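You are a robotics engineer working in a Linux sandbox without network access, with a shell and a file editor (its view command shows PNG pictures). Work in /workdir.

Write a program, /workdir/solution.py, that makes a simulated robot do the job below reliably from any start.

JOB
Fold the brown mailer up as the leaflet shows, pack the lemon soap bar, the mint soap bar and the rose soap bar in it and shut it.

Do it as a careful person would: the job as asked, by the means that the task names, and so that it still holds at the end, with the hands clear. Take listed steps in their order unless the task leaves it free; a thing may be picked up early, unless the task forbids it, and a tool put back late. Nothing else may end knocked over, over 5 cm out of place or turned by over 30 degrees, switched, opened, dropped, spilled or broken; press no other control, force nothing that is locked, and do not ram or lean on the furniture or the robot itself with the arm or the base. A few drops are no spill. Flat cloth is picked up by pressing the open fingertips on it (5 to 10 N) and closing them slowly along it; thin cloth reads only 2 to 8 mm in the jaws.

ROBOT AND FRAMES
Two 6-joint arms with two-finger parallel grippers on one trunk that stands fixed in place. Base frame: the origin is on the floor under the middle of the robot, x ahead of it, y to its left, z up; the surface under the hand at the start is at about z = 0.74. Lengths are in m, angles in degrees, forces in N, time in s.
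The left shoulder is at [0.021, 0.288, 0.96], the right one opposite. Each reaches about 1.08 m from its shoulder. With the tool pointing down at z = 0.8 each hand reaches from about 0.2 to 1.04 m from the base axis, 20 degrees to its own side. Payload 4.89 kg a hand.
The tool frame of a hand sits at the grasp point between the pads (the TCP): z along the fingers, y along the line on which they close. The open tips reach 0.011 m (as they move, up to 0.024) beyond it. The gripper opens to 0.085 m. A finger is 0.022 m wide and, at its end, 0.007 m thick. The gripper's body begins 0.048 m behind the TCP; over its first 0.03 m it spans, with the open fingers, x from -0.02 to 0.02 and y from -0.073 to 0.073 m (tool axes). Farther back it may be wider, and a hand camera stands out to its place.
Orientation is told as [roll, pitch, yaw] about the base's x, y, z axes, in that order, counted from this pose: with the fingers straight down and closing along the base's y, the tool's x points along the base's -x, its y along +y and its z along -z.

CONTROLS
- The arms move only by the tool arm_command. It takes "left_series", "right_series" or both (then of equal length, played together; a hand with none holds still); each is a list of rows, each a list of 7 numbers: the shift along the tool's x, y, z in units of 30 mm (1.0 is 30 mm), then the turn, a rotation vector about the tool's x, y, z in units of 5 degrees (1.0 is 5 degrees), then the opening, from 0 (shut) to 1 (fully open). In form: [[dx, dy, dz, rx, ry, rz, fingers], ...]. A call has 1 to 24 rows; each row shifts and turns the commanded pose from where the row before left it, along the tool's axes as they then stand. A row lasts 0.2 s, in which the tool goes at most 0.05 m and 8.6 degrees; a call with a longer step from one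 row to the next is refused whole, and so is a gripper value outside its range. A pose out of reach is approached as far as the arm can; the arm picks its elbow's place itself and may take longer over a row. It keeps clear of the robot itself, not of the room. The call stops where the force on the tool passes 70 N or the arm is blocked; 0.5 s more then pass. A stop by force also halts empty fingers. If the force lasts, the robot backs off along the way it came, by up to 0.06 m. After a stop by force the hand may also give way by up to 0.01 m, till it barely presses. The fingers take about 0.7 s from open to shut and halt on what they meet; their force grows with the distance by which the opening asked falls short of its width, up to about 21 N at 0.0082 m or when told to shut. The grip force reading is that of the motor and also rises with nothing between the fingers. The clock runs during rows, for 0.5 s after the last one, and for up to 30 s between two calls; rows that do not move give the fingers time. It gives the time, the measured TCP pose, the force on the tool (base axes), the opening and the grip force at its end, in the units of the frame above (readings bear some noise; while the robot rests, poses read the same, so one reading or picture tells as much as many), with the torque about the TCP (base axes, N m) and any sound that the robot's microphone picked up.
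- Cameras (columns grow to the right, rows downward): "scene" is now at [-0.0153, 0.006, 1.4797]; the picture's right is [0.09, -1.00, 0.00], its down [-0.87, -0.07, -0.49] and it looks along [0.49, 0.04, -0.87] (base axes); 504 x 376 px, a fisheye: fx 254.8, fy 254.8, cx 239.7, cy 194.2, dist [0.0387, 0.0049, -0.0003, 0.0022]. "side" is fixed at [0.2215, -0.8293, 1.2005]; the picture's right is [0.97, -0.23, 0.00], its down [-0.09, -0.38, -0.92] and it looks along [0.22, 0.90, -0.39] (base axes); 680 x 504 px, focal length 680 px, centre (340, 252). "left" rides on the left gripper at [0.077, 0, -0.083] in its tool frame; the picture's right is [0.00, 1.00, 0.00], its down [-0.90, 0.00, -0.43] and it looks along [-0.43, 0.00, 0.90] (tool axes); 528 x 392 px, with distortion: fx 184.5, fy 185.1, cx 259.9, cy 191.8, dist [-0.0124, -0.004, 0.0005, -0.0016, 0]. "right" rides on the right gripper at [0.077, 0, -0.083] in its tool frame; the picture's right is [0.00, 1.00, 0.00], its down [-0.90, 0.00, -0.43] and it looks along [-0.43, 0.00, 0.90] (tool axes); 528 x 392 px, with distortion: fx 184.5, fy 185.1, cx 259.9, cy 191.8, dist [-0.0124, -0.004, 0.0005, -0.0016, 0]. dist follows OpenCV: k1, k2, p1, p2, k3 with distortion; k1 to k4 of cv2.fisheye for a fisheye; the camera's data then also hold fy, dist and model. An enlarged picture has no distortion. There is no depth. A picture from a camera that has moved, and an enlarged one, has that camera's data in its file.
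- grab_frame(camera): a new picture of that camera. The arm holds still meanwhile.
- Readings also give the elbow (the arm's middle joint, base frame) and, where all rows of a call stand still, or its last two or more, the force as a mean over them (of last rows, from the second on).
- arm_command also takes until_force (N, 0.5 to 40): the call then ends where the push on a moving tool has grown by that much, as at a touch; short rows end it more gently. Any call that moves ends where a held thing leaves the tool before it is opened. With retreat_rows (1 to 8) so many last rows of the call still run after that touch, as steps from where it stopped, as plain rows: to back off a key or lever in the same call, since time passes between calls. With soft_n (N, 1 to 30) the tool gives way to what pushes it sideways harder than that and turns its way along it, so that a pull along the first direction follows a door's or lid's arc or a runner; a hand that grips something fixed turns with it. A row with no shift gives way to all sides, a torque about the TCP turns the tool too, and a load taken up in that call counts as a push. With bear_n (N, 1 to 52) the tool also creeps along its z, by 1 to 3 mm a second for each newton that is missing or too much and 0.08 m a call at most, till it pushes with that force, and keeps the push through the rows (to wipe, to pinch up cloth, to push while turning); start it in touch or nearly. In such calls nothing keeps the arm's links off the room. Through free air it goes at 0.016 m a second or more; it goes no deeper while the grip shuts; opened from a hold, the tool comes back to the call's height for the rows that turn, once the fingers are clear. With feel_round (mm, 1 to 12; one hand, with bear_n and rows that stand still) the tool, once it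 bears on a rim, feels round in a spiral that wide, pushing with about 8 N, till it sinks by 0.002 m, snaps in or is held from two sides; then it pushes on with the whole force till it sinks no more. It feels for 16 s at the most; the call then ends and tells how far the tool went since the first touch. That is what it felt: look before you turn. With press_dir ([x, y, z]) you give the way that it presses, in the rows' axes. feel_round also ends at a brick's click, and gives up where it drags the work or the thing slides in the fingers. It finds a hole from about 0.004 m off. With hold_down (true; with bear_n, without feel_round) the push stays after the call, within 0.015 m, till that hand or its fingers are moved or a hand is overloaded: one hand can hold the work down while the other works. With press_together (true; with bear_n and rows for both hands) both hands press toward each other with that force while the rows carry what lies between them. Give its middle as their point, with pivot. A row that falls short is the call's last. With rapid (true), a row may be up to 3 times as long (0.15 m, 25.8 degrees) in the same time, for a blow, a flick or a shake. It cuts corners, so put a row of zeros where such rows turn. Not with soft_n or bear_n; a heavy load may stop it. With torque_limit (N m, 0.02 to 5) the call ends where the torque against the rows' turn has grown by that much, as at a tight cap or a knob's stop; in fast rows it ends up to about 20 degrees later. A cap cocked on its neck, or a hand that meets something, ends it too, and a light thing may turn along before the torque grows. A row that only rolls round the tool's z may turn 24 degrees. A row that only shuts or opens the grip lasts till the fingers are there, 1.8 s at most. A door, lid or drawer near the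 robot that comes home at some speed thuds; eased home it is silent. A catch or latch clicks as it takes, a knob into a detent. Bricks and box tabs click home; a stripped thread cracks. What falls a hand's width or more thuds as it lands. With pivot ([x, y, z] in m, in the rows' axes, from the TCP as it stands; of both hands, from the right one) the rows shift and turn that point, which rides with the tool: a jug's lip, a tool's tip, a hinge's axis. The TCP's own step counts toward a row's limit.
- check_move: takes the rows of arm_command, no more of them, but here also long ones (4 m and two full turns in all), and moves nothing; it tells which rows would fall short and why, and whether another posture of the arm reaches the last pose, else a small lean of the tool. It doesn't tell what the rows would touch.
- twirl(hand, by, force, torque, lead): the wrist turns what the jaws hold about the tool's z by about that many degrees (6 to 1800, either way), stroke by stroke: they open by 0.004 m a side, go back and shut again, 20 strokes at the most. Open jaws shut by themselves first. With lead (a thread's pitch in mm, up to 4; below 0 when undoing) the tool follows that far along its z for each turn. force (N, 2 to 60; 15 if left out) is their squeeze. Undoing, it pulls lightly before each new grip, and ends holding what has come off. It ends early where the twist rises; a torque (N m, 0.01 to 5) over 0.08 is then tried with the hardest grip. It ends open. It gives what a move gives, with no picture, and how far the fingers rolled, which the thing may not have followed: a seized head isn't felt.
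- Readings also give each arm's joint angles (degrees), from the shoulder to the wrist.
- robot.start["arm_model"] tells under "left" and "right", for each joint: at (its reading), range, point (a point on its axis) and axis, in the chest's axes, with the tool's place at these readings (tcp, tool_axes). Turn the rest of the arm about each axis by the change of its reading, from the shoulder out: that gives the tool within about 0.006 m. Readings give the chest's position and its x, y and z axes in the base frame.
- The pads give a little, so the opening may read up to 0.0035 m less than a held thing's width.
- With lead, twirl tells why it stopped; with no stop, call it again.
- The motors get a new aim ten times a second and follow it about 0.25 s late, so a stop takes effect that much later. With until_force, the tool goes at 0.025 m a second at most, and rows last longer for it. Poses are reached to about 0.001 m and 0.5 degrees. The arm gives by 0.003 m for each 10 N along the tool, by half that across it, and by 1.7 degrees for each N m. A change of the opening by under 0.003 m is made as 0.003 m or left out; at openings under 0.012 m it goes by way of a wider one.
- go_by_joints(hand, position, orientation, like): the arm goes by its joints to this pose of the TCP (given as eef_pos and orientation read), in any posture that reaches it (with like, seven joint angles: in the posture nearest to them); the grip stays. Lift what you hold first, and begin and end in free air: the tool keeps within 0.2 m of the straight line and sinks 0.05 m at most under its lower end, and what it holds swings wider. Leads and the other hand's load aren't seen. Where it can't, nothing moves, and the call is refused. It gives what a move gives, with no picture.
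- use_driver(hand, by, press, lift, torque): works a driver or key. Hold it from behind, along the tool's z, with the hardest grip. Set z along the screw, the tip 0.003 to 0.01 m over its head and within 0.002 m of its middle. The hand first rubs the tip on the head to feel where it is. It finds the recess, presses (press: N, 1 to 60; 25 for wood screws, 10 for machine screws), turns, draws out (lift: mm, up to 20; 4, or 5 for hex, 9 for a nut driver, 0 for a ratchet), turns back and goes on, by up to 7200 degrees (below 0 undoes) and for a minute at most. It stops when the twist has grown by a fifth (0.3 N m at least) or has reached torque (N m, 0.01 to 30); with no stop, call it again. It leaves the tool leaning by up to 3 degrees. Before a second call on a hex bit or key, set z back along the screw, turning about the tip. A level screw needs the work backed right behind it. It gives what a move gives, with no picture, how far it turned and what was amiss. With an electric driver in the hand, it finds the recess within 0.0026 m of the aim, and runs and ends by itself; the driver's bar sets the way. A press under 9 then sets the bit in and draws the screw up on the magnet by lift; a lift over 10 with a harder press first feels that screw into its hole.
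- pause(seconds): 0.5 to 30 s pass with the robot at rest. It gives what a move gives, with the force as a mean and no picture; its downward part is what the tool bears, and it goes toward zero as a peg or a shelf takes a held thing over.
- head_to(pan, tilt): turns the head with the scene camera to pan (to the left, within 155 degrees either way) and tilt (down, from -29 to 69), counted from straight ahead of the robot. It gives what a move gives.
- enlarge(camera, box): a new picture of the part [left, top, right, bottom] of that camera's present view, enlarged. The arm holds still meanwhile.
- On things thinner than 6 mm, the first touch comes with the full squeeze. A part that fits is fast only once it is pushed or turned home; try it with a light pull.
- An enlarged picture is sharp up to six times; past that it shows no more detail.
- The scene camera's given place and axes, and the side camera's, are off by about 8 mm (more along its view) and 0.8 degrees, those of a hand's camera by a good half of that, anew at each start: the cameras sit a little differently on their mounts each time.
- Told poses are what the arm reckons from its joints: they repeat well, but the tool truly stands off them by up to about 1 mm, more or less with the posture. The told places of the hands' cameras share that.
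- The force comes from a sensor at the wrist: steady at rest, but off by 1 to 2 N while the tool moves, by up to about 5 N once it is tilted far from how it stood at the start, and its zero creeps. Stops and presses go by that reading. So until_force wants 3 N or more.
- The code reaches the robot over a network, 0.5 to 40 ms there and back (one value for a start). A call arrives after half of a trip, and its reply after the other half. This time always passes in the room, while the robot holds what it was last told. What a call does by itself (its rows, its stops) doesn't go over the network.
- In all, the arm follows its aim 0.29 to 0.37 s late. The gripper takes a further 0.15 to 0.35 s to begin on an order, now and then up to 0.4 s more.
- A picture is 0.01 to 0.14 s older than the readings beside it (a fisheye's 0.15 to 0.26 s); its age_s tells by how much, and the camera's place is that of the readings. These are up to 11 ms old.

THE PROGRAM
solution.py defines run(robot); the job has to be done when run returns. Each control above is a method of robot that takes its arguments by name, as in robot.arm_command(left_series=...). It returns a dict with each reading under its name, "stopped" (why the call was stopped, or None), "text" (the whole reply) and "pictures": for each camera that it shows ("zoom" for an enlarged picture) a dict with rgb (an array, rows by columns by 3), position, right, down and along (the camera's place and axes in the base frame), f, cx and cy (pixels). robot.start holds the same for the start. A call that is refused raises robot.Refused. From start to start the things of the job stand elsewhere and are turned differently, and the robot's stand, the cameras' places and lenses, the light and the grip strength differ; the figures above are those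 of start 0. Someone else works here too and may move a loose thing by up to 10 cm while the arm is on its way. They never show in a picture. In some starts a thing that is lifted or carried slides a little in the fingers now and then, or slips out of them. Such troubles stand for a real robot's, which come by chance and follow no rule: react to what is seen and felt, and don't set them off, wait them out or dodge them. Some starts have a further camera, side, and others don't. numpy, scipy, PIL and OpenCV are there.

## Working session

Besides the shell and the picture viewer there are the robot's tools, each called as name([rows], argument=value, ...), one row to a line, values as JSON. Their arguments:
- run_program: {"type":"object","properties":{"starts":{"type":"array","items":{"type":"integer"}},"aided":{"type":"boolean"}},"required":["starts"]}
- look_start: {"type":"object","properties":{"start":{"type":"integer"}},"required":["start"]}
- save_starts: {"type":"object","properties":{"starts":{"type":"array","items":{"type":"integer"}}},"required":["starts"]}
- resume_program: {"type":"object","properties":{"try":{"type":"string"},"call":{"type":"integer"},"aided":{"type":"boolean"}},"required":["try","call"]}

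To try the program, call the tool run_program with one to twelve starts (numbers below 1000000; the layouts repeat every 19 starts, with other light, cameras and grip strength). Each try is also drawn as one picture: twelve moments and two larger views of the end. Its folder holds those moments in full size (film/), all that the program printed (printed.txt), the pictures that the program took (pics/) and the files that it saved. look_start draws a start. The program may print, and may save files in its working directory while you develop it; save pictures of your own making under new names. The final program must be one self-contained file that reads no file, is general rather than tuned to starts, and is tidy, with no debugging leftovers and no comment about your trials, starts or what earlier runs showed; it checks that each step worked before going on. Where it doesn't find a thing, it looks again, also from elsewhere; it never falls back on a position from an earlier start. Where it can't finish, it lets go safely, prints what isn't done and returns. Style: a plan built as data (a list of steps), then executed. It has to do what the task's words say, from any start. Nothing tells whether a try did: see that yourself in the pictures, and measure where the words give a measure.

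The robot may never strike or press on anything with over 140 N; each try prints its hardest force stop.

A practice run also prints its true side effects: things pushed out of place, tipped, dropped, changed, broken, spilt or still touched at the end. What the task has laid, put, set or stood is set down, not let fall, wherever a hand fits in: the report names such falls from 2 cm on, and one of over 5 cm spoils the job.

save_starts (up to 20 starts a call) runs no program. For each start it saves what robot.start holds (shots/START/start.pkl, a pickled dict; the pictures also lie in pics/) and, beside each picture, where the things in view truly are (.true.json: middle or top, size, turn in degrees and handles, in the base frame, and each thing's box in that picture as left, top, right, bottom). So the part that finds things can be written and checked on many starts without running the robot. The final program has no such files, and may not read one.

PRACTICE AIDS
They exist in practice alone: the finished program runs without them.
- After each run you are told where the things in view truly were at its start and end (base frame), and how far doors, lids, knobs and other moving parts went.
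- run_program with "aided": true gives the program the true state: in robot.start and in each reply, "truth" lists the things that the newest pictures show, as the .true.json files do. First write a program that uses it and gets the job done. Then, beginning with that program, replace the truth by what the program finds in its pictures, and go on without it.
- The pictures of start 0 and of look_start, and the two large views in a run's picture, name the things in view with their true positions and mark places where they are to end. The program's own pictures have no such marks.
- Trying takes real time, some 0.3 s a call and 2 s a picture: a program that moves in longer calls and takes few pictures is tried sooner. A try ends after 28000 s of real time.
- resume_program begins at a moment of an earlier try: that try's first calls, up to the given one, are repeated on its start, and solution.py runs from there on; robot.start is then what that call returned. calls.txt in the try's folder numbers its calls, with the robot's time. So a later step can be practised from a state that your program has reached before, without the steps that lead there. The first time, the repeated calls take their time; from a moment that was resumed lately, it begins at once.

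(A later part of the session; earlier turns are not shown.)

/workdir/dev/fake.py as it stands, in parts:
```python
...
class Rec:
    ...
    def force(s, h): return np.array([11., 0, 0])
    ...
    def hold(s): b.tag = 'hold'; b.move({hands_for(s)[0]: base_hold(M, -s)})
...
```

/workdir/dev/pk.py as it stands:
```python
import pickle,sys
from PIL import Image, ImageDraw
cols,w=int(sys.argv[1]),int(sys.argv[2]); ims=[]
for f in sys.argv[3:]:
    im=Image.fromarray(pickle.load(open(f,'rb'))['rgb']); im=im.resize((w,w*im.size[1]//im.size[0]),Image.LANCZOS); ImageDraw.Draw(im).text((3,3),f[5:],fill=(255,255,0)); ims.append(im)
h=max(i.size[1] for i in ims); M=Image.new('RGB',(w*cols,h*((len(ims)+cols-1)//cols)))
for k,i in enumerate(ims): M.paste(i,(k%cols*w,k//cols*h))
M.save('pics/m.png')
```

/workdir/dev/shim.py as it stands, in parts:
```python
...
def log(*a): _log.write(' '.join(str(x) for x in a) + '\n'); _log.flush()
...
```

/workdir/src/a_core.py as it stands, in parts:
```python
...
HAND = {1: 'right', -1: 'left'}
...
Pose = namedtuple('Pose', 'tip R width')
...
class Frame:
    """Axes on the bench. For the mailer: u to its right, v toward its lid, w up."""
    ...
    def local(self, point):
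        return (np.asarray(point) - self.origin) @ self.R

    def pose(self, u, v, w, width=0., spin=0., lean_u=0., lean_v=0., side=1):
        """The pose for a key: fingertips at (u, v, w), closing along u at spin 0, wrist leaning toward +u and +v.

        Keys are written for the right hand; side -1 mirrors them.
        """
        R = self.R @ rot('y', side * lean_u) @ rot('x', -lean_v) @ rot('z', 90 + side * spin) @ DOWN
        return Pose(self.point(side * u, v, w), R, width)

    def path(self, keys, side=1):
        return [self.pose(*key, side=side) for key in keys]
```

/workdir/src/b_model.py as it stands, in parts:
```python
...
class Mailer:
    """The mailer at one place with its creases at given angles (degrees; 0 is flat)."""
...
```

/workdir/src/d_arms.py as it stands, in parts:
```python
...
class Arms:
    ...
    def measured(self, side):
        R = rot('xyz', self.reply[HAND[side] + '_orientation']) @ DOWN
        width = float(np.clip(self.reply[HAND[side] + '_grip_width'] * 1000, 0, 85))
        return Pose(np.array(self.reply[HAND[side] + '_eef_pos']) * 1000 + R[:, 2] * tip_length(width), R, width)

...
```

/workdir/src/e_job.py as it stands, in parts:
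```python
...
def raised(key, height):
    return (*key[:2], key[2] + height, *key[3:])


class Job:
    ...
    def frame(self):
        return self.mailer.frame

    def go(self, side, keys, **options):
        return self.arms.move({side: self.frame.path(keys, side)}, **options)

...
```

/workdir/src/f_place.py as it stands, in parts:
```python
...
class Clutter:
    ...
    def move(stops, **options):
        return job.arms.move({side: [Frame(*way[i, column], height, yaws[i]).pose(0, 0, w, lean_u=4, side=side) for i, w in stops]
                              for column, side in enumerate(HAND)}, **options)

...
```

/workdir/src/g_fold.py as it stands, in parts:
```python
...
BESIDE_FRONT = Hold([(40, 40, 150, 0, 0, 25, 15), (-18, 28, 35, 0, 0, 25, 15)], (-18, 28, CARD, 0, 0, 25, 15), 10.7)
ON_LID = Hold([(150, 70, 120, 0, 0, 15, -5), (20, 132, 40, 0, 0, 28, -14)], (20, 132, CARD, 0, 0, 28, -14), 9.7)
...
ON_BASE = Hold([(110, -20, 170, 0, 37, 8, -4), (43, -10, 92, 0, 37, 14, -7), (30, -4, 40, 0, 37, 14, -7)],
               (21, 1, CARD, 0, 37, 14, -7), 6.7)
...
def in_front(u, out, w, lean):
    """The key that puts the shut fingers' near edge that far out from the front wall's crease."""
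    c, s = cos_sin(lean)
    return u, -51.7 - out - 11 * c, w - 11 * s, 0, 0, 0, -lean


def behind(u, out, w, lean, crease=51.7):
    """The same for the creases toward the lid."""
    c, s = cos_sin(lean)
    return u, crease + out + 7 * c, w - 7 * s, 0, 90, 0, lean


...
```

resume_program(try="057_start18", call=52, aided=true)

```text
start 18: the program crashed; ended at 99 s after 7 calls; force stops 1, the hardest at 70 N; side effects: parcel is still touched; picture: runs/059_start18/film.png
truly, at the start (base frame, m): brown mailer middle [0.337, 0.144, 0.741], turned -112.0 degrees; lemon soap bar middle [0.556, 0.312, 0.748], turned -155.0 degrees; brown mailer inside top [0.341, 0.143, 0.743], turned -112.0 degrees; mint soap bar middle [0.525, -0.083, 0.748], turned 61.0 degrees; rose soap bar middle [0.339, -0.131, 0.748], turned -61.0 degrees; red button middle [0.52, 0.438, 0.747], turned -90.0 degrees; blue ringed valve middle [0.45, 0.438, 0.774], turned -90.0 degrees; blue button middle [0.52, 0.38, 0.747], turned -90.0 degrees; red ringed valve middle [0.45, 0.38, 0.774], turned -90.0 degrees; valve collar middle [0.355, 0.485, 0.754], turned -90.0 degrees; spout ring middle [0.367, 0.405, 0.746], turned -90.0 degrees; mixer tap leaflet middle [0.734, 0.63, 0.873], turned -90.0 degrees; brown mailer left inner wall middle [0.411, 0.323, 0.741], turned to -0.0 degrees (shut 90.0, open 0.0); valve collar middle [0.355, 0.56, 0.754], turned -90.0 degrees; brown mailer left wall top middle [0.398, 0.292, 0.741], turned to -0.0 degrees (shut 90.0, open 0.0); brown mailer right lid wing middle [0.449, -0.016, 0.741], turned to 0.0 degrees (shut 90.0, open 0.0)
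truly, at the end (base frame, m): brown mailer middle [0.359, 0.132, 0.741], turned -106.0 degrees; lemon soap bar middle [0.556, 0.312, 0.748], turned -155.0 degrees; brown mailer inside top [0.363, 0.131, 0.743], turned -106.0 degrees; mint soap bar middle [0.525, -0.083, 0.748], turned 61.0 degrees; rose soap bar middle [0.339, -0.131, 0.748], turned -61.0 degrees; brown mailer back wall middle [0.439, 0.109, 0.742], turned to 0.0 degrees (shut 90.0, open 0.0); brown mailer front wall middle [0.28, 0.155, 0.742], turned to 0.0 degrees (shut 90.0, open 0.0); brown mailer left back ear middle [0.469, 0.218, 0.742], turned to 0.0 degrees (shut 90.0, open 0.0); brown mailer left front ear middle [0.312, 0.263, 0.742], turned to 0.0 degrees (shut 90.0, open 0.0); brown mailer left outer wall middle [0.394, 0.252, 0.742], turned to 0.1 degrees (shut 90.0, open 0.0); brown mailer right back ear middle [0.407, 0.002, 0.742], turned to 0.0 degrees (shut 90.0, open 0.0); brown mailer lid middle [0.518, 0.087, 0.742], turned to -0.0 degrees (shut 90.0, open 0.0); brown mailer right outer wall middle [0.325, 0.012, 0.742], turned to 0.0 degrees (shut 90.0, open 0.0); brown mailer left wall top middle [0.403, 0.286, 0.742], turned to -0.3 degrees (shut 90.0, open 0.0); brown mailer right front ear middle [0.25, 0.046, 0.742], turned to 0.0 degrees (shut 90.0, open 0.0); brown mailer left lid wing middle [0.546, 0.188, 0.742], turned to 0.0 degrees (shut 90.0, open 0.0)
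truly, parts that move: brown mailer left inner wall turns from 90 (shut) to 0 (open) degrees: -0 at the start, -0 to 0.3 on the way, 0.3 at the end; brown mailer left wall top turns from 90 (shut) to 0 (open) degrees: -0 at the start, -0.3 to -0 on the way, -0.3 at the end; brown mailer right lid wing turns from 90 (shut) to 0 (open) degrees: 0 at the start, 0 to 0 on the way, 0 at the end; brown mailer left outer wall turns from 90 (shut) to 0 (open) degrees: 0 at the start, 0 to 0.1 on the way, 0.1 at the end; brown mailer back wall turns from 90 (shut) to 0 (open) degrees: -0 at the start, -0 to -0 on the way, 0 at the end; brown mailer front wall turns from 90 (shut) to 0 (open) degrees: 0 at the start, 0 to 0 on the way, 0 at the end; brown mailer left back ear turns from 90 (shut) to 0 (open) degrees: 0 at the start, 0 to 0 on the way, 0 at the end; brown mailer right back ear turns from 90 (shut) to 0 (open) degrees: 0 at the start, 0 to 0 on the way, 0 at the end
Traceback (most recent call last):
  File "solution.py", line 1349, in run
    if 'before' in globals(): before(job)
                              ~~~~~~^^^^^
  File "solution.py", line 1368, in before
    job.go(-1, [key(100, 10, lean), key(100, 3, lean), key(100, 1, lean), key(100, depth, lean)])
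    ~~~~~~^^^^^^^^^^^^^^^^^^^^^^^^^^^^^^^^^^^^^^^^^^^^^^^^^^^^^^^^^^^^^^^^^^^^^^^^^^^^^^^^^^^^^^^
  File "solution.py", line 495, in go
    return self.arms.move({side: self.frame.path(keys, side)}, **options)
           ~~~~~~~~~~~~~~^^^^^^^^^^^^^^^^^^^^^^^^^^^^^^^^^^^^^^^^^^^^^^^^
  File "solution.py", line 1311, in g
    t = time.process_time(); r = f(*a, **k); G['dt'] = time.process_time() - t; after(r, *a, **k); return r
                                 ~^^^^^^^^^
  File "solution.py", line 454, in move
    raise Trouble(stopped.split(';')[0])
<run_path>.Trouble: stopped in row 5 (left hand): the force on the tool passed its limit at 70 N (the readings are from after the stop)
```

```bash
cd /workdir && dev/l 1 150
```

```text
runs/059_start18
 55 r -17.8,27.3,34.7 F -0,1,1 | M-0.4,1.3/0.1 lemo(-228,140,8/-49) mint(160,220,8/-13) rose(258,55,8/45)
 56 r -18.5,27.5,12.1 F -0,1,1 | 
 57 r -18.4,27.6,5.1 F 6,-5,33 | 
 58 l -28.0,-129.6,31.1 F 0,-0,0 | 
   (59 stopped in row 5 (left hand): the force on the tool passed its limit at 70 )
Traceback (most recent call last):
  File "solution.py", line 1349, in run
    if 'before' in globals(): before(job)
                              ~~~~~~^^^^^
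  File "solution.py", line 1368, in before
    job.go(-1, [key(100, 10, lean), key(100, 3, lean), key(100, 1, lean), key(100, depth, lean)])
    ~~~~~~^^^^^^^^^^^^^^^^^^^^^^^^^^^^^^^^^^^^^^^^^^^^^^^^^^^^^^^^^^^^^^^^^^^^^^^^^^^^^^^^^^^^^^^
  File "solution.py", line 495, in go
    return self.arms.move({side: self.frame.path(keys, side)}, **options)
           ~~~~~~~~~~~~~~^^^^^^^^^^^^^^^^^^^^^^^^^^^^^^^^^^^^^^^^^^^^^^^^
  File "solution.py", line 1311, in g
    t = time.process_time(); r = f(*a, **k); G['dt'] = time.process_time() - t; after(r, *a, **k); return r
                                 ~^^^^^^^^^
  File "solution.py", line 454, in move
    raise Trouble(stopped.split(';')[0])
<run_path>.Trouble: stopped in row 5 (left hand): the force on the tool passed its limit at 70 N (the readings are from after the stop)

59 99.0 s arm_command
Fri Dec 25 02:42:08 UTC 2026
```

```bash
cd /workdir && cat > dev/x1.py <<'E'
def attempt(job, tag, side, keys, **o):
    try: job.go(side, keys, **o); log('   ok', tag)
    except Trouble as t: log('   FAIL', tag, job.frame.local(job.arms.measured(side).tip), job.force(side), job.arms.reply[HAND[side] + '_joint angles'])
def before(job):
    length = 61.5
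    key = lambda out, w, lean=-4, u=28: in_front(u, out, w, lean)
    job.hold(1, BESIDE_FRONT, look=False)
    job.go(-1, [(140, -100, 200, 0, 0, 0, 4), key(length + 5, 100), key(length + 5, 30)])
    for u, out in ((28, 100), (28, 80), (-20, 80), (-60, 80)):
        job.go(-1, [key(out, 10, u=u), key(out, 3, u=u)])
        attempt(job, ('down', u, out), -1, [key(out, w, u=u) for w in (1, -1)])
        attempt(job, ('down', u, out), -1, [key(out, w, u=u) for w in (-2, -3)])
        attempt(job, ('outward on bench'), -1, [key(out - 10, -3, u=u)], step=3)
        attempt(job, ('inward on bench'), -1, [key(out, -3, u=u)], step=3)
        job.go(-1, [key(out, 10, u=u)])
    job.go(-1, [key(100, 10), key(length + 5, 10), key(length + 5, 3), key(length + 5, 1.2)])
    attempt(job, 'edge off bench', -1, [key(length + gap, 1.2) for gap in (4, 1, -1, -4)])
    attempt(job, 'rise', -1, [key(length -4, w) for w in (2.5, 5, 8)])
    job.go(-1, [key(length + 10, 8), key(100, 30)])
E
dev/build resume=runs/057_start18/s02.pkl last=2 extra=dev/x1.py
```

```text
resume at call 52
```

resume_program(try="057_start18", call=52)

```text
start 18: the program crashed; ended at 103 s after 12 calls; force stops 3, the hardest at 76 N; side effects: parcel is still touched; picture: runs/060_start18/film.png
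truly, at the start (base frame, m): brown mailer middle [0.337, 0.144, 0.741], turned -112.0 degrees; lemon soap bar middle [0.556, 0.312, 0.748], turned -155.0 degrees; brown mailer inside top [0.341, 0.143, 0.743], turned -112.0 degrees; mint soap bar middle [0.525, -0.083, 0.748], turned 61.0 degrees; rose soap bar middle [0.339, -0.131, 0.748], turned -61.0 degrees; red button middle [0.52, 0.438, 0.747], turned -90.0 degrees; blue ringed valve middle [0.45, 0.438, 0.774], turned -90.0 degrees; blue button middle [0.52, 0.38, 0.747], turned -90.0 degrees; red ringed valve middle [0.45, 0.38, 0.774], turned -90.0 degrees; valve collar middle [0.355, 0.485, 0.754], turned -90.0 degrees; spout ring middle [0.367, 0.405, 0.746], turned -90.0 degrees; mixer tap leaflet middle [0.734, 0.63, 0.873], turned -90.0 degrees; brown mailer left inner wall middle [0.411, 0.323, 0.741], turned to -0.0 degrees (shut 90.0, open 0.0); valve collar middle [0.355, 0.56, 0.754], turned -90.0 degrees; brown mailer left wall top middle [0.398, 0.292, 0.741], turned to -0.0 degrees (shut 90.0, open 0.0); brown mailer right lid wing middle [0.449, -0.016, 0.741], turned to 0.0 degrees (shut 90.0, open 0.0)
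truly, at the end (base frame, m): brown mailer middle [0.362, 0.132, 0.741], turned -106.0 degrees; lemon soap bar middle [0.556, 0.312, 0.748], turned -155.0 degrees; brown mailer inside top [0.366, 0.131, 0.743], turned -106.0 degrees; mint soap bar middle [0.526, -0.084, 0.748], turned 60.0 degrees; rose soap bar middle [0.339, -0.131, 0.748], turned -61.0 degrees; brown mailer back wall middle [0.442, 0.109, 0.742], turned to -0.0 degrees (shut 90.0, open 0.0); brown mailer front wall middle [0.283, 0.155, 0.742], turned to 0.1 degrees (shut 90.0, open 0.0); brown mailer left front ear middle [0.316, 0.263, 0.742], turned to 0.0 degrees (shut 90.0, open 0.0); brown mailer left back ear middle [0.472, 0.217, 0.742], turned to 0.0 degrees (shut 90.0, open 0.0); brown mailer left outer wall middle [0.397, 0.252, 0.742], turned to 0.0 degrees (shut 90.0, open 0.0); brown mailer right back ear middle [0.409, 0.001, 0.742], turned to 0.0 degrees (shut 90.0, open 0.0); brown mailer right outer wall middle [0.327, 0.012, 0.742], turned to 0.1 degrees (shut 90.0, open 0.0); brown mailer lid middle [0.52, 0.086, 0.742], turned to 0.0 degrees (shut 90.0, open 0.0); brown mailer left wall top middle [0.407, 0.285, 0.742], turned to -0.3 degrees (shut 90.0, open 0.0); brown mailer right front ear middle [0.253, 0.047, 0.742], turned to 0.0 degrees (shut 90.0, open 0.0); brown mailer left lid wing middle [0.55, 0.187, 0.742], turned to 0.0 degrees (shut 90.0, open 0.0)
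truly, parts that move: brown mailer left inner wall turns from 90 (shut) to 0 (open) degrees: -0 at the start, -0 to 0.3 on the way, 0.3 at the end; brown mailer left wall top turns from 90 (shut) to 0 (open) degrees: -0 at the start, -0.3 to -0 on the way, -0.3 at the end; brown mailer right lid wing turns from 90 (shut) to 0 (open) degrees: 0 at the start, 0 to 0 on the way, 0 at the end; brown mailer left outer wall turns from 90 (shut) to 0 (open) degrees: 0 at the start, 0 to 0.1 on the way, 0 at the end; brown mailer back wall turns from 90 (shut) to 0 (open) degrees: -0 at the start, -0 to -0 on the way, -0 at the end; brown mailer front wall turns from 90 (shut) to 0 (open) degrees: 0 at the start, 0 to 0.1 on the way, 0.1 at the end; brown mailer left back ear turns from 90 (shut) to 0 (open) degrees: 0 at the start, 0 to 0 on the way, 0 at the end; brown mailer right back ear turns from 90 (shut) to 0 (open) degrees: 0 at the start, 0 to 0 on the way, 0 at the end
Traceback (most recent call last):
  File "solution.py", line 1349, in run
    if 'before' in globals(): before(job)
                              ~~~~~~^^^^^
  File "solution.py", line 1373, in before
    job.go(-1, [key(out, 10, u=u)])
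    ~~~~~~^^^^^^^^^^^^^^^^^^^^^^^^^
  File "solution.py", line 495, in go
    return self.arms.move({side: self.frame.path(keys, side)}, **options)
           ~~~~~~~~~~~~~~^^^^^^^^^^^^^^^^^^^^^^^^^^^^^^^^^^^^^^^^^^^^^^^^
  File "solution.py", line 1311, in g
    t = time.process_time(); r = f(*a, **k); G['dt'] = time.process_time() - t; after(r, *a, **k); return r
                                 ~^^^^^^^^^
  File "solution.py", line 454, in move
    raise Trouble(stopped.split(';')[0])
<run_path>.Trouble: stopped in row 1 (left hand): the force on the tool passed its limit at 70 N (the readings are from after the stop)
```

```bash
cd /workdir && dev/l 1 150
```

```text
runs/060_start18
 55 r -17.8,27.3,34.7 F -0,1,1 | 
 56 r -18.5,27.5,12.1 F -0,1,1 | 
 57 r -18.4,27.6,5.1 F 6,-5,33 | 
 58 l -28.0,-129.6,31.1 F 0,-0,0 | 
 59 l -27.9,-162.9,3.9 F 0,0,0 | 
 60 l -27.4,-162.0,1.3 F 0,-0,4 | 
   ok ('down', 28, 100)
 61 l -27.4,-162.1,1.2 F 2,-1,10 | 
   ok ('down', 28, 100)
   (62 stopped in row 4 (left hand): the force on the tool passed its limit at 76 )
   FAIL outward on bench [ -28.3 -158.5    1.8] [-0.5 -0.  -1.5] [24.0, 2.8, 0.0, 158.2, 156.8, 89.6, 8.0]
   (63 stopped in row 1 (left hand): the force on the tool passed its limit at 70 )
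   FAIL inward on bench [ -27.9 -157.6    2.4] [ 0.3 -1.3 -1.7] [24.0, 2.8, 0.0, 158.1, 156.8, 89.6, 8.0]
   (64 stopped in row 1 (left hand): the force on the tool passed its limit at 70 )
Traceback (most recent call last):
  File "solution.py", line 1349, in run
    if 'before' in globals(): before(job)
                              ~~~~~~^^^^^
  File "solution.py", line 1373, in before
    job.go(-1, [key(out, 10, u=u)])
    ~~~~~~^^^^^^^^^^^^^^^^^^^^^^^^^
  File "solution.py", line 495, in go
    return self.arms.move({side: self.frame.path(keys, side)}, **options)
           ~~~~~~~~~~~~~~^^^^^^^^^^^^^^^^^^^^^^^^^^^^^^^^^^^^^^^^^^^^^^^^
  File "solution.py", line 1311, in g
    t = time.process_time(); r = f(*a, **k); G['dt'] = time.process_time() - t; after(r, *a, **k); return r
                                 ~^^^^^^^^^
  File "solution.py", line 454, in move
    raise Trouble(stopped.split(';')[0])
<run_path>.Trouble: stopped in row 1 (left hand): the force on the tool passed its limit at 70 N (the readings are from after the stop)

64 103.2 s arm_command
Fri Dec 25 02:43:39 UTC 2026
```

```bash
cd /workdir && grep -A48 "== 3 " runs/057_start4/log.txt | cut -c1-150; echo; grep -A14 "== 3 " runs/057_start1/log.txt | cut -c1-150;  grep -A9 "== 3 " runs/057_start6/log.txt | cut -c1-150 | tail -5; grep -A9 "== 3 " runs/057_start13/log.txt | cut -c1-150 | tail -5;  grep -A9 "== 3 " runs/057_start18/log.txt | cut -c1-150 | tail -5
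```

```text
== 3 raise the back wall and the lid (call 58, 108 s)
 59 r 20.7,132.6,40.9 F 1,-1,-1 | 
 60 r 20.8,132.4,12.4 F -0,-0,-0 | 
 61 r 21.1,132.5,5.1 F 2,-6,25 | 
  fit 62 share 0.85 at [386.9  69.8 -82.1] err [0.6 0.8 0. ]  0.1s
 63 l 10.6,282.6,31.5 F -0,0,-0 | 
 64 l 10.6,274.5,2.4 F -0,2,2 | 
 65 l 10.7,273.5,5.8 F -0,0,-1 | 
 66 l 10.0,261.0,30.8 F 0,0,-1 | 
 67 l 10.7,281.8,5.1 F 0,0,-0 | 
 68 l 10.4,213.4,33.6 F -0,-0,-0 | 
!! Trouble while trying to raise the back wall and the lid: the tuck flap is not between the fingers
 69 r 50.1,116.6,239.4 F -1,0,-1 | M4.0,-1.3/-0.4
  fit 72 share 0.87 at [385.6  66.  -82.5] err [ 0.3  0.3 -0.1]  0.1s
 73 r 18.3,131.9,28.2 F 0,-0,0 | M0.6,0.5/0.0
   (74 stopped in row 1 (right hand): the force on the tool changed by as much as )
 74 r 18.9,132.3,6.3 F -0,-0,2 | 
!! Trouble while trying to raise the back wall and the lid: something is in the way of the holding hand
  fit 77 share 0.87 at [386.2  65.9 -82.5] err [ 0.4 -0.3 -0. ]  0.1s
 78 r 19.7,131.2,39.7 F 0,-0,1 | 
 79 r 20.0,131.7,11.7 F -0,-0,-1 | 
 80 r 20.0,131.8,5.0 F 2,-5,27 | 
  fit 81 share 0.85 at [386.1  66.  -82.5] err [ 0.7  0.1 -0. ]  0.1s
 82 l 10.2,283.0,31.2 F 0,0,-1 | 
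 83 l 10.2,275.2,2.3 F 0,2,2 | 
 84 l 10.0,274.1,5.7 F 0,0,-0 | 
 85 l 9.4,261.6,30.7 F 1,0,-1 | 
 86 l 9.9,281.8,5.4 F 0,0,-0 | 
 87 l 10.0,214.0,33.2 F 0,0,-1 | 
!! Trouble while trying to raise the back wall and the lid: the tuck flap is not between the fingers
 88 r 50.1,114.8,237.4 F -0,-0,-1 | M4.6,-2.3/-0.5
  fit 91 share 0.88 at [384.4  61.7 -82.8] err [ 0.6 -0.4 -0.3]  0.1s
!! Not done: raise the back wall and the lid
ALL FW=88 LFE=-13 RFE=-13
END 190.9

== 3 raise the back wall and the lid (call 58, 105 s)
 59 r 21.0,133.1,40.3 F -1,-1,2 | 
 60 r 20.8,132.5,12.6 F -0,-1,2 | 
 61 r 20.8,132.7,5.4 F 2,-4,30 | 
  fit 62 share 0.92 at [ 363.9   27.2 -101.3] err [0.1 0.3 0.1]  0.1s
 63 l 10.0,283.4,31.2 F 0,0,0 | 
 64 l 10.0,277.1,0.4 F 2,6,1 | 
 65 l 9.9,276.5,6.0 F 1,7,-1 | TF=6
 66 l 9.9,266.4,32.4 F -1,9,1 | TF=34
 67 l 9.9,283.2,4.6 F 0,1,1 | TF=9
 68 l 10.1,214.6,37.6 F -2,-0,11 w2.9 | TF=90
 70 r 192.7,0.2,35.2 F -1,-0,1 w56.4 | 
 71 r 192.6,0.3,12.6 F 0,-1,1 w56.4 | 
 72 r 192.6,0.7,3.2 F 3,-3,32 w57.2 | 
 73 l 10.0,-67.1,148.1 F 2,-3,6 w2.9 | BW=134 L=6 TF=-50
 71 l 11.3,282.6,30.9 F -0,0,-1 | 
 72 l 10.9,276.9,0.5 F 1,10,-0 | 
 73 l 10.9,276.2,6.8 F 1,9,-1 | TF=6
 74 l 10.7,265.9,33.3 F -1,9,1 | TF=36
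 75 l 10.9,281.5,4.3 F -1,1,0 | TF=6
 115 l 10.1,282.5,30.4 F -0,1,1 | 
 116 l 10.5,276.5,0.2 F 0,12,1 | 
 117 l 10.4,276.2,5.5 F 1,11,-1 | TF=6
 118 l 10.0,265.6,32.9 F -0,9,2 | TF=36
 119 l 10.2,281.8,4.9 F -0,3,3 | TF=7
 92 l 11.0,282.5,31.3 F -0,-0,0 | 
 93 l 10.6,277.3,1.2 F -2,12,2 | 
 94 l 10.4,277.1,6.7 F -0,10,-1 | TF=5
 95 l 10.2,266.4,33.3 F -2,11,1 | TF=35
 96 l 11.1,281.2,4.2 F -0,-1,1 | TF=5
```

```bash
cd /workdir && grep "next" runs/057_start4/log.txt; cat > dev/x1.py <<'E'
def before(job):
    length, crease = 57, 214.2
    key = lambda out, w: behind(-10, out, w, -8, crease)
    job.hold(1, ON_LID, look=False)
    job.go(-1, [(170, 150, 130, 0, 70, 0, 0), (110, 260, 110, 0, 90, 0, -8), key(length + 5, 70), key(length + 5, 30)])
    for p in [(length + 5, w) for w in (7, 3, 1, -1, -2)] + [(length + gap, -1) for gap in (4, 3, 2, 1, -1, -4)]:
        job.go(-1, [key(*p)] * 3); log('     ', p, np.round(key(*p)[:3], 1))
        if p == (length + 5, -1): job.robot.grab_frame(camera='left'); job.robot.grab_frame(camera='right')
E
dev/build resume=runs/057_start4/s03.pkl last=3 extra=dev/x1.py
```

```text
  next [390.  80. -85.] cost now 5912 z 740.2
  next None cost now 220 z 740.2
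resume at call 58
```

resume_program(try="057_start4", call=58, aided=true)

```text
start 4: the program ran to its end; ended at 134 s after 19 calls; force stops 0; side effects: parcel lid is still touched; parcel flap is still touched; picture: runs/061_start4/film.png
truly, at the start (base frame, m): brown mailer middle [0.363, 0.05, 0.741], turned -74.0 degrees; lemon soap bar middle [0.64, 0.225, 0.748], turned 0.0 degrees; brown mailer inside top [0.367, 0.051, 0.743], turned -74.0 degrees; mint soap bar middle [0.515, -0.118, 0.748], turned 145.0 degrees; rose soap bar middle [0.641, -0.025, 0.748], turned 5.0 degrees; blue button middle [0.57, 0.38, 0.747], turned -90.0 degrees; red button middle [0.57, 0.438, 0.747], turned -90.0 degrees; red ringed valve middle [0.5, 0.38, 0.774], turned -90.0 degrees; blue ringed valve middle [0.5, 0.438, 0.774], turned -90.0 degrees; filter housing middle [0.525, -0.353, 0.789], turned -90.0 degrees; filter housing middle [0.615, -0.353, 0.789], turned -90.0 degrees; filter housing middle [0.435, -0.353, 0.789], turned -90.0 degrees; mixer tap leaflet middle [0.784, 0.63, 0.873], turned -90.0 degrees; brown mailer right inner wall middle [0.416, -0.137, 0.741], turned to -0.0 degrees (shut 90.0, open 0.0); brown mailer right wall top middle [0.407, -0.104, 0.741], turned to -0.0 degrees (shut 90.0, open 0.0); brown mailer right back ear middle [0.472, -0.036, 0.741], turned to 0.0 degrees (shut 90.0, open 0.0)
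truly, at the end (base frame, m): brown mailer middle [0.387, 0.069, 0.742], turned -82.0 degrees; lemon soap bar middle [0.64, 0.225, 0.748], turned 0.0 degrees; brown mailer inside top [0.391, 0.07, 0.743], turned -82.0 degrees; mint soap bar middle [0.515, -0.118, 0.748], turned 145.0 degrees; rose soap bar middle [0.641, -0.025, 0.748], turned 5.0 degrees; brown mailer tuck flap middle [0.627, 0.102, 0.742], turned to 1.0 degrees (shut 90.0, open 0.0); brown mailer lid middle [0.55, 0.092, 0.741], turned to 0.1 degrees (shut 90.0, open 0.0); brown mailer back wall middle [0.47, 0.081, 0.741], turned to -0.0 degrees (shut 90.0, open 0.0); brown mailer right lid wing middle [0.565, -0.012, 0.742], turned to 0.3 degrees (shut 90.0, open 0.0); brown mailer right back ear middle [0.484, -0.031, 0.742], turned to 0.2 degrees (shut 90.0, open 0.0); brown mailer left lid wing middle [0.536, 0.196, 0.742], turned to 0.2 degrees (shut 90.0, open 0.0); brown mailer left back ear middle [0.453, 0.192, 0.742], turned to 0.1 degrees (shut 90.0, open 0.0); brown mailer right outer wall middle [0.405, -0.054, 0.742], turned to 0.0 degrees (shut 90.0, open 0.0); soap parcel leaflet middle [0.803, -0.004, 0.873], turned -89.0 degrees; brown mailer right wall top middle [0.409, -0.089, 0.742], turned to -0.4 degrees (shut 90.0, open 0.0); brown mailer front wall middle [0.335, 0.062, 0.773], turned to 87.5 degrees (shut 90.0, open 0.0)
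truly, parts that move: brown mailer right inner wall turns from 90 (shut) to 0 (open) degrees: -0 at the start, -0 to 0.5 on the way, 0.4 at the end; brown mailer right wall top turns from 90 (shut) to 0 (open) degrees: -0 at the start, -0.4 to -0 on the way, -0.4 at the end; brown mailer right back ear turns from 90 (shut) to 0 (open) degrees: 0 at the start, 0 to 0.2 on the way, 0.2 at the end; brown mailer left inner wall turns from 90 (shut) to 0 (open) degrees: -0 at the start, -0 to 0.2 on the way, 0.2 at the end; brown mailer left back ear turns from 90 (shut) to 0 (open) degrees: 0 at the start, 0 to 0.1 on the way, 0.1 at the end; brown mailer left lid wing turns from 90 (shut) to 0 (open) degrees: 0 at the start, 0 to 0.2 on the way, 0.2 at the end; brown mailer back wall turns from 90 (shut) to 0 (open) degrees: -0 at the start, -0 to 0.3 on the way, -0 at the end; brown mailer lid turns from 90 (shut) to 0 (open) degrees: -0 at the start, -0 to 0.1 on the way, 0.1 at the end
```

```bash
cd /workdir && dev/l 1 150; python3 dev/pk.py 2 700 runs/061_start4/v07*.pkl
```

```text
runs/061_start4
 61 r 20.8,132.2,40.5 F 0,-1,-1 | FW=88 M0.6,0.2/-0.0 RFE=-13 lemo(-119,272,8/82) mint(204,101,8/47) rose(129,239,8/87)
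 62 r 21.0,132.5,12.8 F -0,-1,-0 | 
 63 r 21.0,132.4,5.1 F 3,-5,26 | 
 64 l 10.7,283.2,31.2 F 0,0,-1 | 
 65 l 9.5,282.8,8.2 F -0,0,-0 | 
      (62, 7) [-10.  283.1   8. ]
 66 l 9.8,282.6,4.7 F -0,0,-0 | 
      (62, 3) [-10.  283.1   4. ]
 67 l 9.8,282.4,2.8 F 0,0,-0 | 
      (62, 1) [-10.  283.1   2. ]
 68 l 10.0,282.6,0.4 F 0,0,-1 | 
      (62, -1) [-10.  283.1  -0. ]
 71 l 10.4,282.6,-0.5 F -0,0,-0 | 
      (62, -2) [-10.  283.1  -1. ]
 72 l 10.4,281.7,0.5 F 0,0,-0 | 
      (61, -1) [-10.  282.1  -0. ]
 73 l 10.6,281.0,0.0 F 0,-0,-1 | 
      (60, -1) [-10.  281.1  -0. ]
 74 l 10.2,279.7,0.1 F 0,0,-1 | 
      (59, -1) [-10.  280.1  -0. ]
 75 l 10.2,279.7,0.0 F -0,1,-1 | 
      (58, -1) [-10.  279.1  -0. ]
 76 l 10.2,277.9,0.8 F -0,3,-0 | 
      (56, -1) [-10.  277.1  -0. ]
 77 l 10.4,277.2,0.9 F 1,9,-1 | 
      (53, -1) [-10.  274.1  -0. ]
ALL FW=88 RFE=-13
END 133.8
77 133.8 s arm_command
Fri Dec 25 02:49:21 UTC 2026
```

View /workdir/pics/m.png

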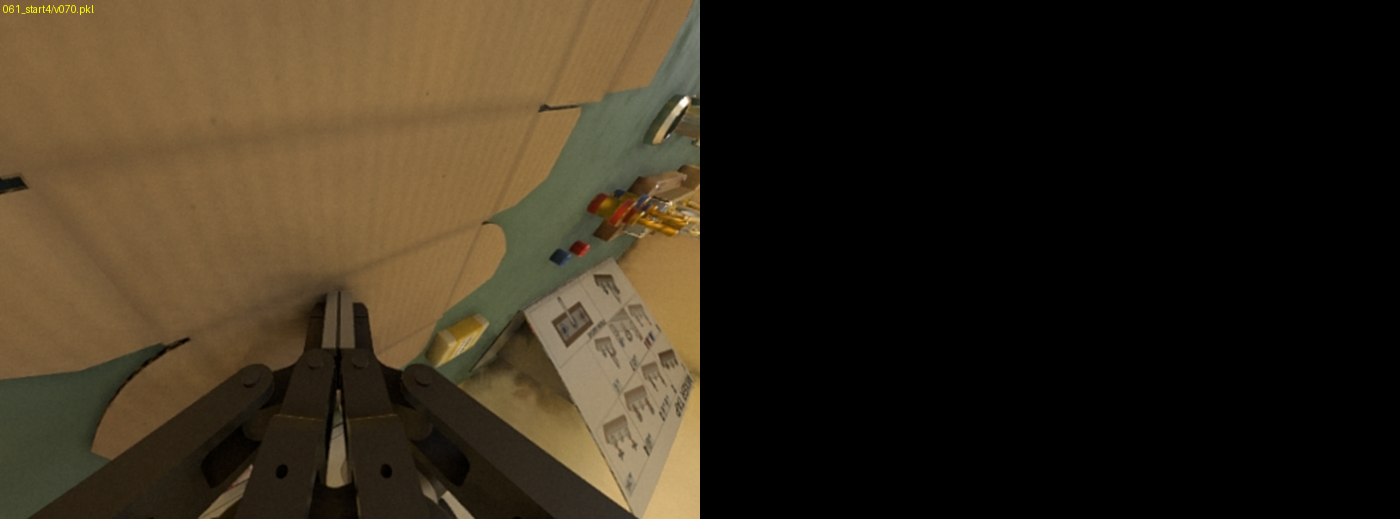

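```bash
cd /workdir && grep -A60 "== 14 " runs/057_start6/log.txt | cut -c1-200; echo; grep -A28 "== 11 " runs/057_start18/log.txt | cut -c1-200
```

```text
== 14 pack the rose soap bar (call 239, 521 s)
  carry 1 yaw -114 [[166, 163, 260], [166, 163, 260], [185, -15, 260], [165, -14, 260]] tight 0
 240 r 166.4,164.5,80.3 F 0,0,-1 w64.9 | M0.2,-0.3/0.6
  bar 242 rose 0.27 at [166.9 164.  -24.8] err [ 1.4 -0.7 -1. ]
  carry 1 yaw -114 [[166, 163, 260], [166, 163, 260], [185, -15, 260], [165, -14, 260]] tight 0
 243 r 166.5,164.4,34.6 F 0,-0,0 w64.9 | rose(157,113,8/-21)
 244 r 166.4,164.4,8.5 F 1,-0,0 w64.9 | rose(151,68,8/-18)
 245 r 166.9,164.5,8.3 F 0,0,-0 w33.7 | M0.3,-0.3/-0.1
!! Trouble while trying to pack the rose soap bar: the rose bar is not between the fingers
 246 r 162.1,154.3,250.5 F 0,-0,-1 w33.7 | M0.7,-2.0/-0.8 mint(54,1,11/3)
  fit 248 share 0.84 at [345.4 -34.7 -90.4] err [0.3 0.6 0.4] l1 tf-1 rlw1 llw6 0.1s
  carry 1 yaw -114 [[163, 170, 260], [163, 170, 260], [185, -14, 260], [165, -15, 260]] tight 0
 249 r 162.8,170.2,79.7 F 0,0,-1 w64.3 | M0.4,0.3/0.5
  bar 251 rose 0.26 at [148.6  73.9 -17.6] err [ 0.4  0.3 -1. ]
  carry 1 yaw -108 [[148, 73, 260], [148, 73, 260], [185, -14, 260], [165, -15, 260]] tight 0
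  carry 1 yaw -108 [[148, 73, 260], [148, 73, 260], [185, -14, 260], [165, -15, 260]] tight 0
 253 r 148.1,73.7,80.0 F -0,0,-1 w63.9 | 
  bar 255 rose 0.15 at [148.6  73.9 -17.6] err [ 0.4  0.3 -1. ]
  carry 1 yaw -108 [[148, 73, 260], [148, 73, 260], [185, -14, 260], [165, -15, 260]] tight 0
 256 r 148.5,73.1,34.3 F 0,1,0 w63.9 | BW=90 M0.4,-2.0/-1.8 RLW=3 lemo(-54,7,11/-7) mint(52,1,11/2)
   (257 stopped in row 1 (right hand): the force on the tool changed by as much as )
 257 r 148.0,74.3,33.1 F 1,1,1 w63.9 | 
!! Trouble while trying to pack the rose soap bar: the fingers do not get round the rose bar
 258 r 189.5,73.8,250.5 F 1,0,-1 w63.9 | M0.4,-3.4/-2.6
  fit 260 share 0.83 at [342.  -34.4 -92.9] err [ 0.6  0.1 -0.1] l4 tf-2 rlw2 llw6 0.1s
  carry 1 yaw -108 [[145, 83, 260], [145, 83, 260], [185, -15, 260], [165, -15, 260]] tight 0
 261 r 144.7,83.0,79.8 F 0,0,-1 w63.9 | M0.4,0.4/0.2
  bar 263 rose 0.14 at [145.3  83.9 -12.1] err [0.4 0.3 2. ]
  carry 1 yaw -105 [[145, 83, 260], [145, 83, 260], [185, -15, 260], [165, -15, 260]] tight 0
 264 r 145.4,83.4,34.1 F -0,0,-0 w63.9 | 
   (265 stopped in row 1 (right hand): the force on the tool changed by as much as )
 265 r 145.1,83.6,33.5 F 1,1,0 w63.9 | 
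!! Trouble while trying to pack the rose soap bar: the fingers do not get round the rose bar
 266 r 190.1,84.3,249.7 F 1,1,-1 w63.9 | mint(54,4,11/3)
  fit 268 share 0.80 at [341.  -34.4 -93.5] err [0.5 1.1 0.5] l4 tf-2 rlw1 llw7 0.1s
!! Not done: pack the rose soap bar
ALL BW=90 FW=89 L=1 LBE=89 LFE=89 LIW=92 LLW=5 LOW=90 LWT=88 RBE=90 RFE=90 RIW=91 RLW=3 ROW=90 RWT=89
END 568.7

== 11 fold the left side wall up and roll it in (call 210, 502 s)
 211 r 30.5,-4.7,41.4 F -1,-1,1 | 
 212 r 21.5,0.3,12.6 F -1,-1,1 | 
 213 r 21.5,0.5,4.8 F 3,-3,19 | 
  fit 214 share 0.76 at [ 364.4  133.7 -105.6] err [-0.3  1.2  0.3] l0 tf0 rlw1 llw1 0.1s
 215 l -241.0,-12.4,29.5 F 0,-0,0 | 
 216 l -233.2,-11.9,0.9 F -5,-0,6 | 
 217 l -195.8,-12.2,60.3 F -4,-0,4 | LIW=55 LWT=10
 218 l -242.4,-12.4,19.6 F 0,0,-0 | LIW=24
 219 l -243.1,-12.0,3.3 F 0,-0,0 | M-0.5,1.2/0.1
 220 l -54.9,-12.0,91.4 F -1,-1,1 | LIW=54
 221 l -76.2,13.9,47.8 F -1,-1,1 w45.6 | LIW=119 LOW=86
   (222 left hand out of reach, approached as far as the arm can: row 3 (row 3: the arm would meet the robot's body; short by 0.)
!! Trouble while trying to fold the left side wall up and roll it in: a pose is out of reach
 223 r 38.8,-8.3,242.4 F -1,-2,0 | LBE=90 LIW=137 LOW=90 LWT=19 M2.9,1.1/-0.7
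   (224 left hand out of reach, approached as far as the arm can: row 4 (row 4: the arm would meet the robot's body; short by 0.)
!! Trouble while recovering: a pose is out of reach
  fit 225 share 0.54 at [ 364.   132.6 -106.4] err [-1.1  1.6  0.3] l1 tf-1 rlw-1 llw-0 0.1s
 226 r 30.1,-3.9,32.2 F -1,-2,0 | LIW=133 LWT=12 M-2.7,1.7/0.5
 227 r 21.0,0.8,5.5 F -1,-2,4 | 
 228 r 21.3,0.9,4.9 F 5,-4,38 | 
  fit 229 share 0.55 at [ 364.4  134.3 -106.7] err [-1.1  1.8  0.9] l1 tf-2 rlw-2 llw1 0.1s
   (230 left hand out of reach, approached as far as the arm can: row 1 (row 1: the arm would meet the robot's body; short by 0.)
!! Trouble while trying to fold the left side wall up and roll it in: a pose is out of reach
 231 r 41.4,-7.1,233.7 F -1,-2,0 | LIW=137 LWT=18
   (232 left hand out of reach, approached as far as the arm can: row 4 (row 4: the arm would meet the robot's body; short by 0.)
!! Trouble while recovering: a pose is out of reach
  fit 233 share 0.59 at [ 364.1  135.6 -106.4] err [-1.4  1.8  0.3] l1 tf-2 rlw-1 llw-0 0.1s
 234 r 30.5,-4.4,23.6 F -1,-2,0 | M-1.3,1.7/0.2
```

```bash
cd /workdir && grep -A40 "(170 " runs/057_start1/log.txt | cut -c1-170 | tail -38; grep -rh "out of reach" runs/0[0-4]*/printed.txt runs/0[0-4]*/log.txt 2>/dev/null | cut -c1-330 | sort | uniq | head -5
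```

```text
 172 l -37.5,-7.6,249.1 F 1,1,-1 | RIW=71 RWT=18
  fit 174 share 0.74 at [ 359.6   25.4 -105.4] err [ 0.6 -0.   0.4] l-6 tf-1 rlw-6 llw-4 0.1s
 175 l -29.2,-4.0,39.6 F 1,0,-1 | M0.2,-0.2/0.2
 176 l -20.4,0.2,10.9 F 0,0,-0 | 
 177 l -20.7,0.8,4.7 F 0,-4,27 | 
  fit 178 share 0.57 at [ 359.6   26.2 -105.2] err [1.1 0.1 0.1] l-6 tf2 rlw-3 llw1 0.1s
 179 r 240.5,-12.5,29.3 F -0,0,1 | 
 180 r 230.9,-12.0,0.2 F 3,0,5 | 
 181 r 194.0,-11.9,59.2 F 1,0,0 | 
 182 r 242.5,-12.0,20.0 F 1,-0,1 | 
 183 r 242.4,-12.3,3.9 F -0,-0,2 | 
 184 r 54.0,-12.4,93.1 F 0,0,1 | M1.2,0.4/0.2
 185 r 75.2,13.9,49.2 F -0,-1,2 w45.2 | RIW=115 ROW=10 RWT=23
 186 r 89.4,20.3,25.4 F -1,0,1 w14.8 | RBE=94 RFE=86 RIW=66 ROW=18 RWT=16
 187 l -20.5,0.3,11.0 F 1,0,-1 r 89.2,20.9,24.6 F -1,-0,1 w7.5 | RFE=89
 188 r 89.1,20.9,12.8 F 0,-0,1 w7.5 | RIW=62
 189 r 89.3,20.8,10.0 F 1,0,4 w7.5 | 
 190 r 89.5,20.9,9.4 F 2,-1,14 w3.1 | M0.7,-0.5/1.0 RBE=91 RFE=92
 191 r 89.4,20.8,9.3 F 3,-1,26 w3.1 | 
 192 r 89.2,20.8,9.0 F 5,0,38 w2.9 | 
 193 r 89.1,20.7,8.9 F 7,1,46 w2.9 | 
 194 l -20.4,0.4,4.6 F 0,-6,27 | 
 195 r 200.2,-21.5,179.6 F -0,-1,2 | ROW=23
 196 l -110.0,-20.1,169.0 F 1,0,-1 | RIW=58
  fit 198 share 0.81 at [ 358.7   26.4 -104.6] err [0.2 0.9 0.6] l-5 tf-1 rlw-5 llw-3 0.1s
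  gauge right outer wall 24 M0.2,0.9/0.6
!! Trouble while trying to fold the right side wall up and roll it in: the right outer wall stands at 24 degrees instead of 90
  fit 200 share 0.79 at [ 358.8   26.2 -104.5] err [-0.   0.8  0.5] l-5 tf-1 rlw-5 llw-3 0.1s
 201 l -30.1,-4.2,39.2 F 1,0,-1 | 
 202 l -21.3,0.8,10.5 F 1,1,-0 | 
 203 l -21.5,1.3,4.8 F -0,-5,27 | 
  fit 204 share 0.70 at [ 358.8   26.4 -104.4] err [0.3 0.2 0.1] l-5 tf0 rlw-3 llw-6 0.1s
 205 r 239.7,-11.9,30.1 F 0,-1,0 | M0.5,0.3/0.1
 206 r 229.9,-12.1,0.3 F 0,-1,1 | 
 207 r 193.1,-12.3,59.8 F 1,-0,0 | 
 208 r 242.9,-11.9,20.0 F 0,0,0 | 
 209 r 242.1,-11.5,4.0 F -0,-1,2 | 
 210 r 53.9,-12.8,93.2 F -0,-1,1 | RIW=70 ROW=35
SHORT ['left', 'right'] [array([-0.,  0., 29.]), array([-0.,  1., 49.])] ["left hand out of reach, approached as far as the arm can: row 16 (row 16: the arm would meet the robot's body; short by 0.029 m and 0.0 degrees)", "left joints allow a turn about the tool's z of: [220.0, -120.0]", "right joints allow a turn about the tool
SHORT ['right'] [array([-93., -35.,  78.])] ["right hand out of reach, approached as far as the arm can: row 2 (row 2: the arm would meet the robot's body; short by 0.013 m and 7.0 degrees)", "right joints allow a turn about the tool's z of: [170.0, -170.0]"]
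```

```bash
cd /workdir && cat > dev/x1.py <<'E'
def restore(job, S):
    job.mailer = Mailer(Frame(365., 26., S['mailer'][0][2], -100.3), S['mailer'][1])
    for n, c in S['cams'].items(): vars(job.cameras[n]).update(c)
def before(job):
    def astride(inner, outer, w, tilt=1.):
        return (inner + outer) / 2, 33 * tilt - 12, w, outer - inner, 0, 0, -36 * tilt
    job.arms.aim = {1: job.frame.pose(*astride(53, 98, 48, .8)), -1: job.frame.pose(*raised(ON_BASE.spot, -ON_BASE.depth), side=-1)}
    for key in ((57, 97, 43, .9), (62, 97, 39), (67, 97, 35), (72, 97, 32), (75, 97, 29), (78, 97, 27), (82, 97, 25)):
        try: job.arms.move({1: job.frame.path([astride(*key)]), -1: [job.arms.aim[-1]]})
        except Trouble as t: log('FAIL', key); break
    a = job.arms.aim[-1]
    job.arms.move({-1: [a._replace(tip=a.tip + [0, 0, 250])]})
    try: job.arms.move({-1: [Pose(np.array([90., 330, 1000]), a.R, 0)]})
    except Trouble as t: log(job.arms.reply['text'][-500:])
    log(job.arms.measured(-1).tip)
    a = job.arms.aim[-1]
    try: job.arms.move({-1: [a._replace(tip=a.tip + [100, 0, 0])]})
    except Trouble as t: log(job.arms.reply['text'][-300:])
    log(job.arms.measured(-1).tip)
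E
dev/build resume=runs/057_start1/s10.pkl last=2 extra=dev/x1.py
```

```text
resume at call 158
```

resume_program(try="057_start1", call=169, aided=true)

```text
start 1: the program ran to its end; ended at 408 s after 11 calls; force stops 0; side effects: parcel right side is still touched; parcel right inner is still touched; picture: runs/062_start1/film.png
truly, at the start (base frame, m): brown mailer middle [0.311, -0.013, 0.741], turned -103.0 degrees; lemon soap bar middle [0.591, 0.251, 0.748], turned 127.0 degrees; brown mailer inside top [0.315, -0.014, 0.743], turned -103.0 degrees; mint soap bar middle [0.36, -0.231, 0.748], turned 160.0 degrees; rose soap bar middle [0.688, -0.286, 0.748], turned -93.0 degrees; soap parcel leaflet middle [0.773, 0.0, 0.873], turned -88.0 degrees; blue button middle [0.52, 0.28, 0.747], turned -90.0 degrees; filter housing middle [0.565, -0.453, 0.789], turned -90.0 degrees; brown mailer left lid wing middle [0.495, 0.054, 0.741], turned to 0.0 degrees (shut 90.0, open 0.0); red button middle [0.52, 0.338, 0.747], turned -90.0 degrees; red ringed valve middle [0.45, 0.28, 0.774], turned -90.0 degrees; filter housing middle [0.475, -0.453, 0.789], turned -90.0 degrees; blue ringed valve middle [0.45, 0.338, 0.774], turned -90.0 degrees; brown mailer left back ear middle [0.416, 0.079, 0.741], turned to 0.0 degrees (shut 90.0, open 0.0); brown mailer tuck flap middle [0.547, -0.066, 0.741], turned to -0.0 degrees (shut 90.0, open 0.0); silt cartridge middle [0.56, -0.535, 0.783], turned -90.0 degrees
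truly, at the end (base frame, m): brown mailer middle [0.365, 0.023, 0.741], turned -100.0 degrees; lemon soap bar middle [0.591, 0.251, 0.748], turned 127.0 degrees; brown mailer inside top [0.369, 0.022, 0.743], turned -100.0 degrees; mint soap bar middle [0.373, -0.236, 0.748], turned 144.0 degrees; rose soap bar middle [0.688, -0.286, 0.748], turned -93.0 degrees; brown mailer right inner wall middle [0.35, -0.059, 0.779], turned to 125.2 degrees (shut 90.0, open 0.0); brown mailer right outer wall middle [0.349, -0.069, 0.773], turned to 90.4 degrees (shut 90.0, open 0.0); brown mailer right wall top middle [0.349, -0.066, 0.807], turned to 45.4 degrees (shut 90.0, open 0.0); brown mailer right back ear middle [0.379, -0.071, 0.772], turned to 90.0 degrees (shut 90.0, open 0.0); brown mailer right front ear middle [0.321, -0.061, 0.772], turned to 90.0 degrees (shut 90.0, open 0.0); brown mailer right lid wing middle [0.401, -0.091, 0.854], turned to 0.3 degrees (shut 90.0, open 0.0); brown mailer back wall middle [0.417, 0.013, 0.773], turned to 87.7 degrees (shut 90.0, open 0.0); brown mailer front wall middle [0.315, 0.032, 0.773], turned to 90.1 degrees (shut 90.0, open 0.0); brown mailer lid middle [0.42, 0.013, 0.854], turned to 0.0 degrees (shut 90.0, open 0.0); brown mailer left back ear middle [0.411, 0.105, 0.772], turned to 92.1 degrees (shut 90.0, open 0.0); brown mailer tuck flap middle [0.424, 0.012, 0.932], turned to -1.5 degrees (shut 90.0, open 0.0)
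truly, parts that move: brown mailer left lid wing turns from 90 (shut) to 0 (open) degrees: 0 at the start, -0.7 to 0.3 on the way, -0.6 at the end; brown mailer left back ear turns from 90 (shut) to 0 (open) degrees: 0 at the start, -27 to 155.5 on the way, 92.1 at the end; brown mailer tuck flap turns from 90 (shut) to 0 (open) degrees: -0 at the start, -50.2 to 89.8 on the way, -1.5 at the end; brown mailer left inner wall turns from 90 (shut) to 0 (open) degrees: -0 at the start, -0 to 0.2 on the way, 0.1 at the end; brown mailer back wall turns from 90 (shut) to 0 (open) degrees: -0 at the start, -0 to 147.4 on the way, 87.7 at the end; brown mailer lid turns from 90 (shut) to 0 (open) degrees: -0 at the start, -0.9 to 6.2 on the way, 0 at the end; brown mailer right back ear turns from 90 (shut) to 0 (open) degrees: 0 at the start, -27 to 157.9 on the way, 90 at the end; brown mailer right outer wall turns from 90 (shut) to 0 (open) degrees: -0 at the start, -0.1 to 90.5 on the way, 90.4 at the end
```

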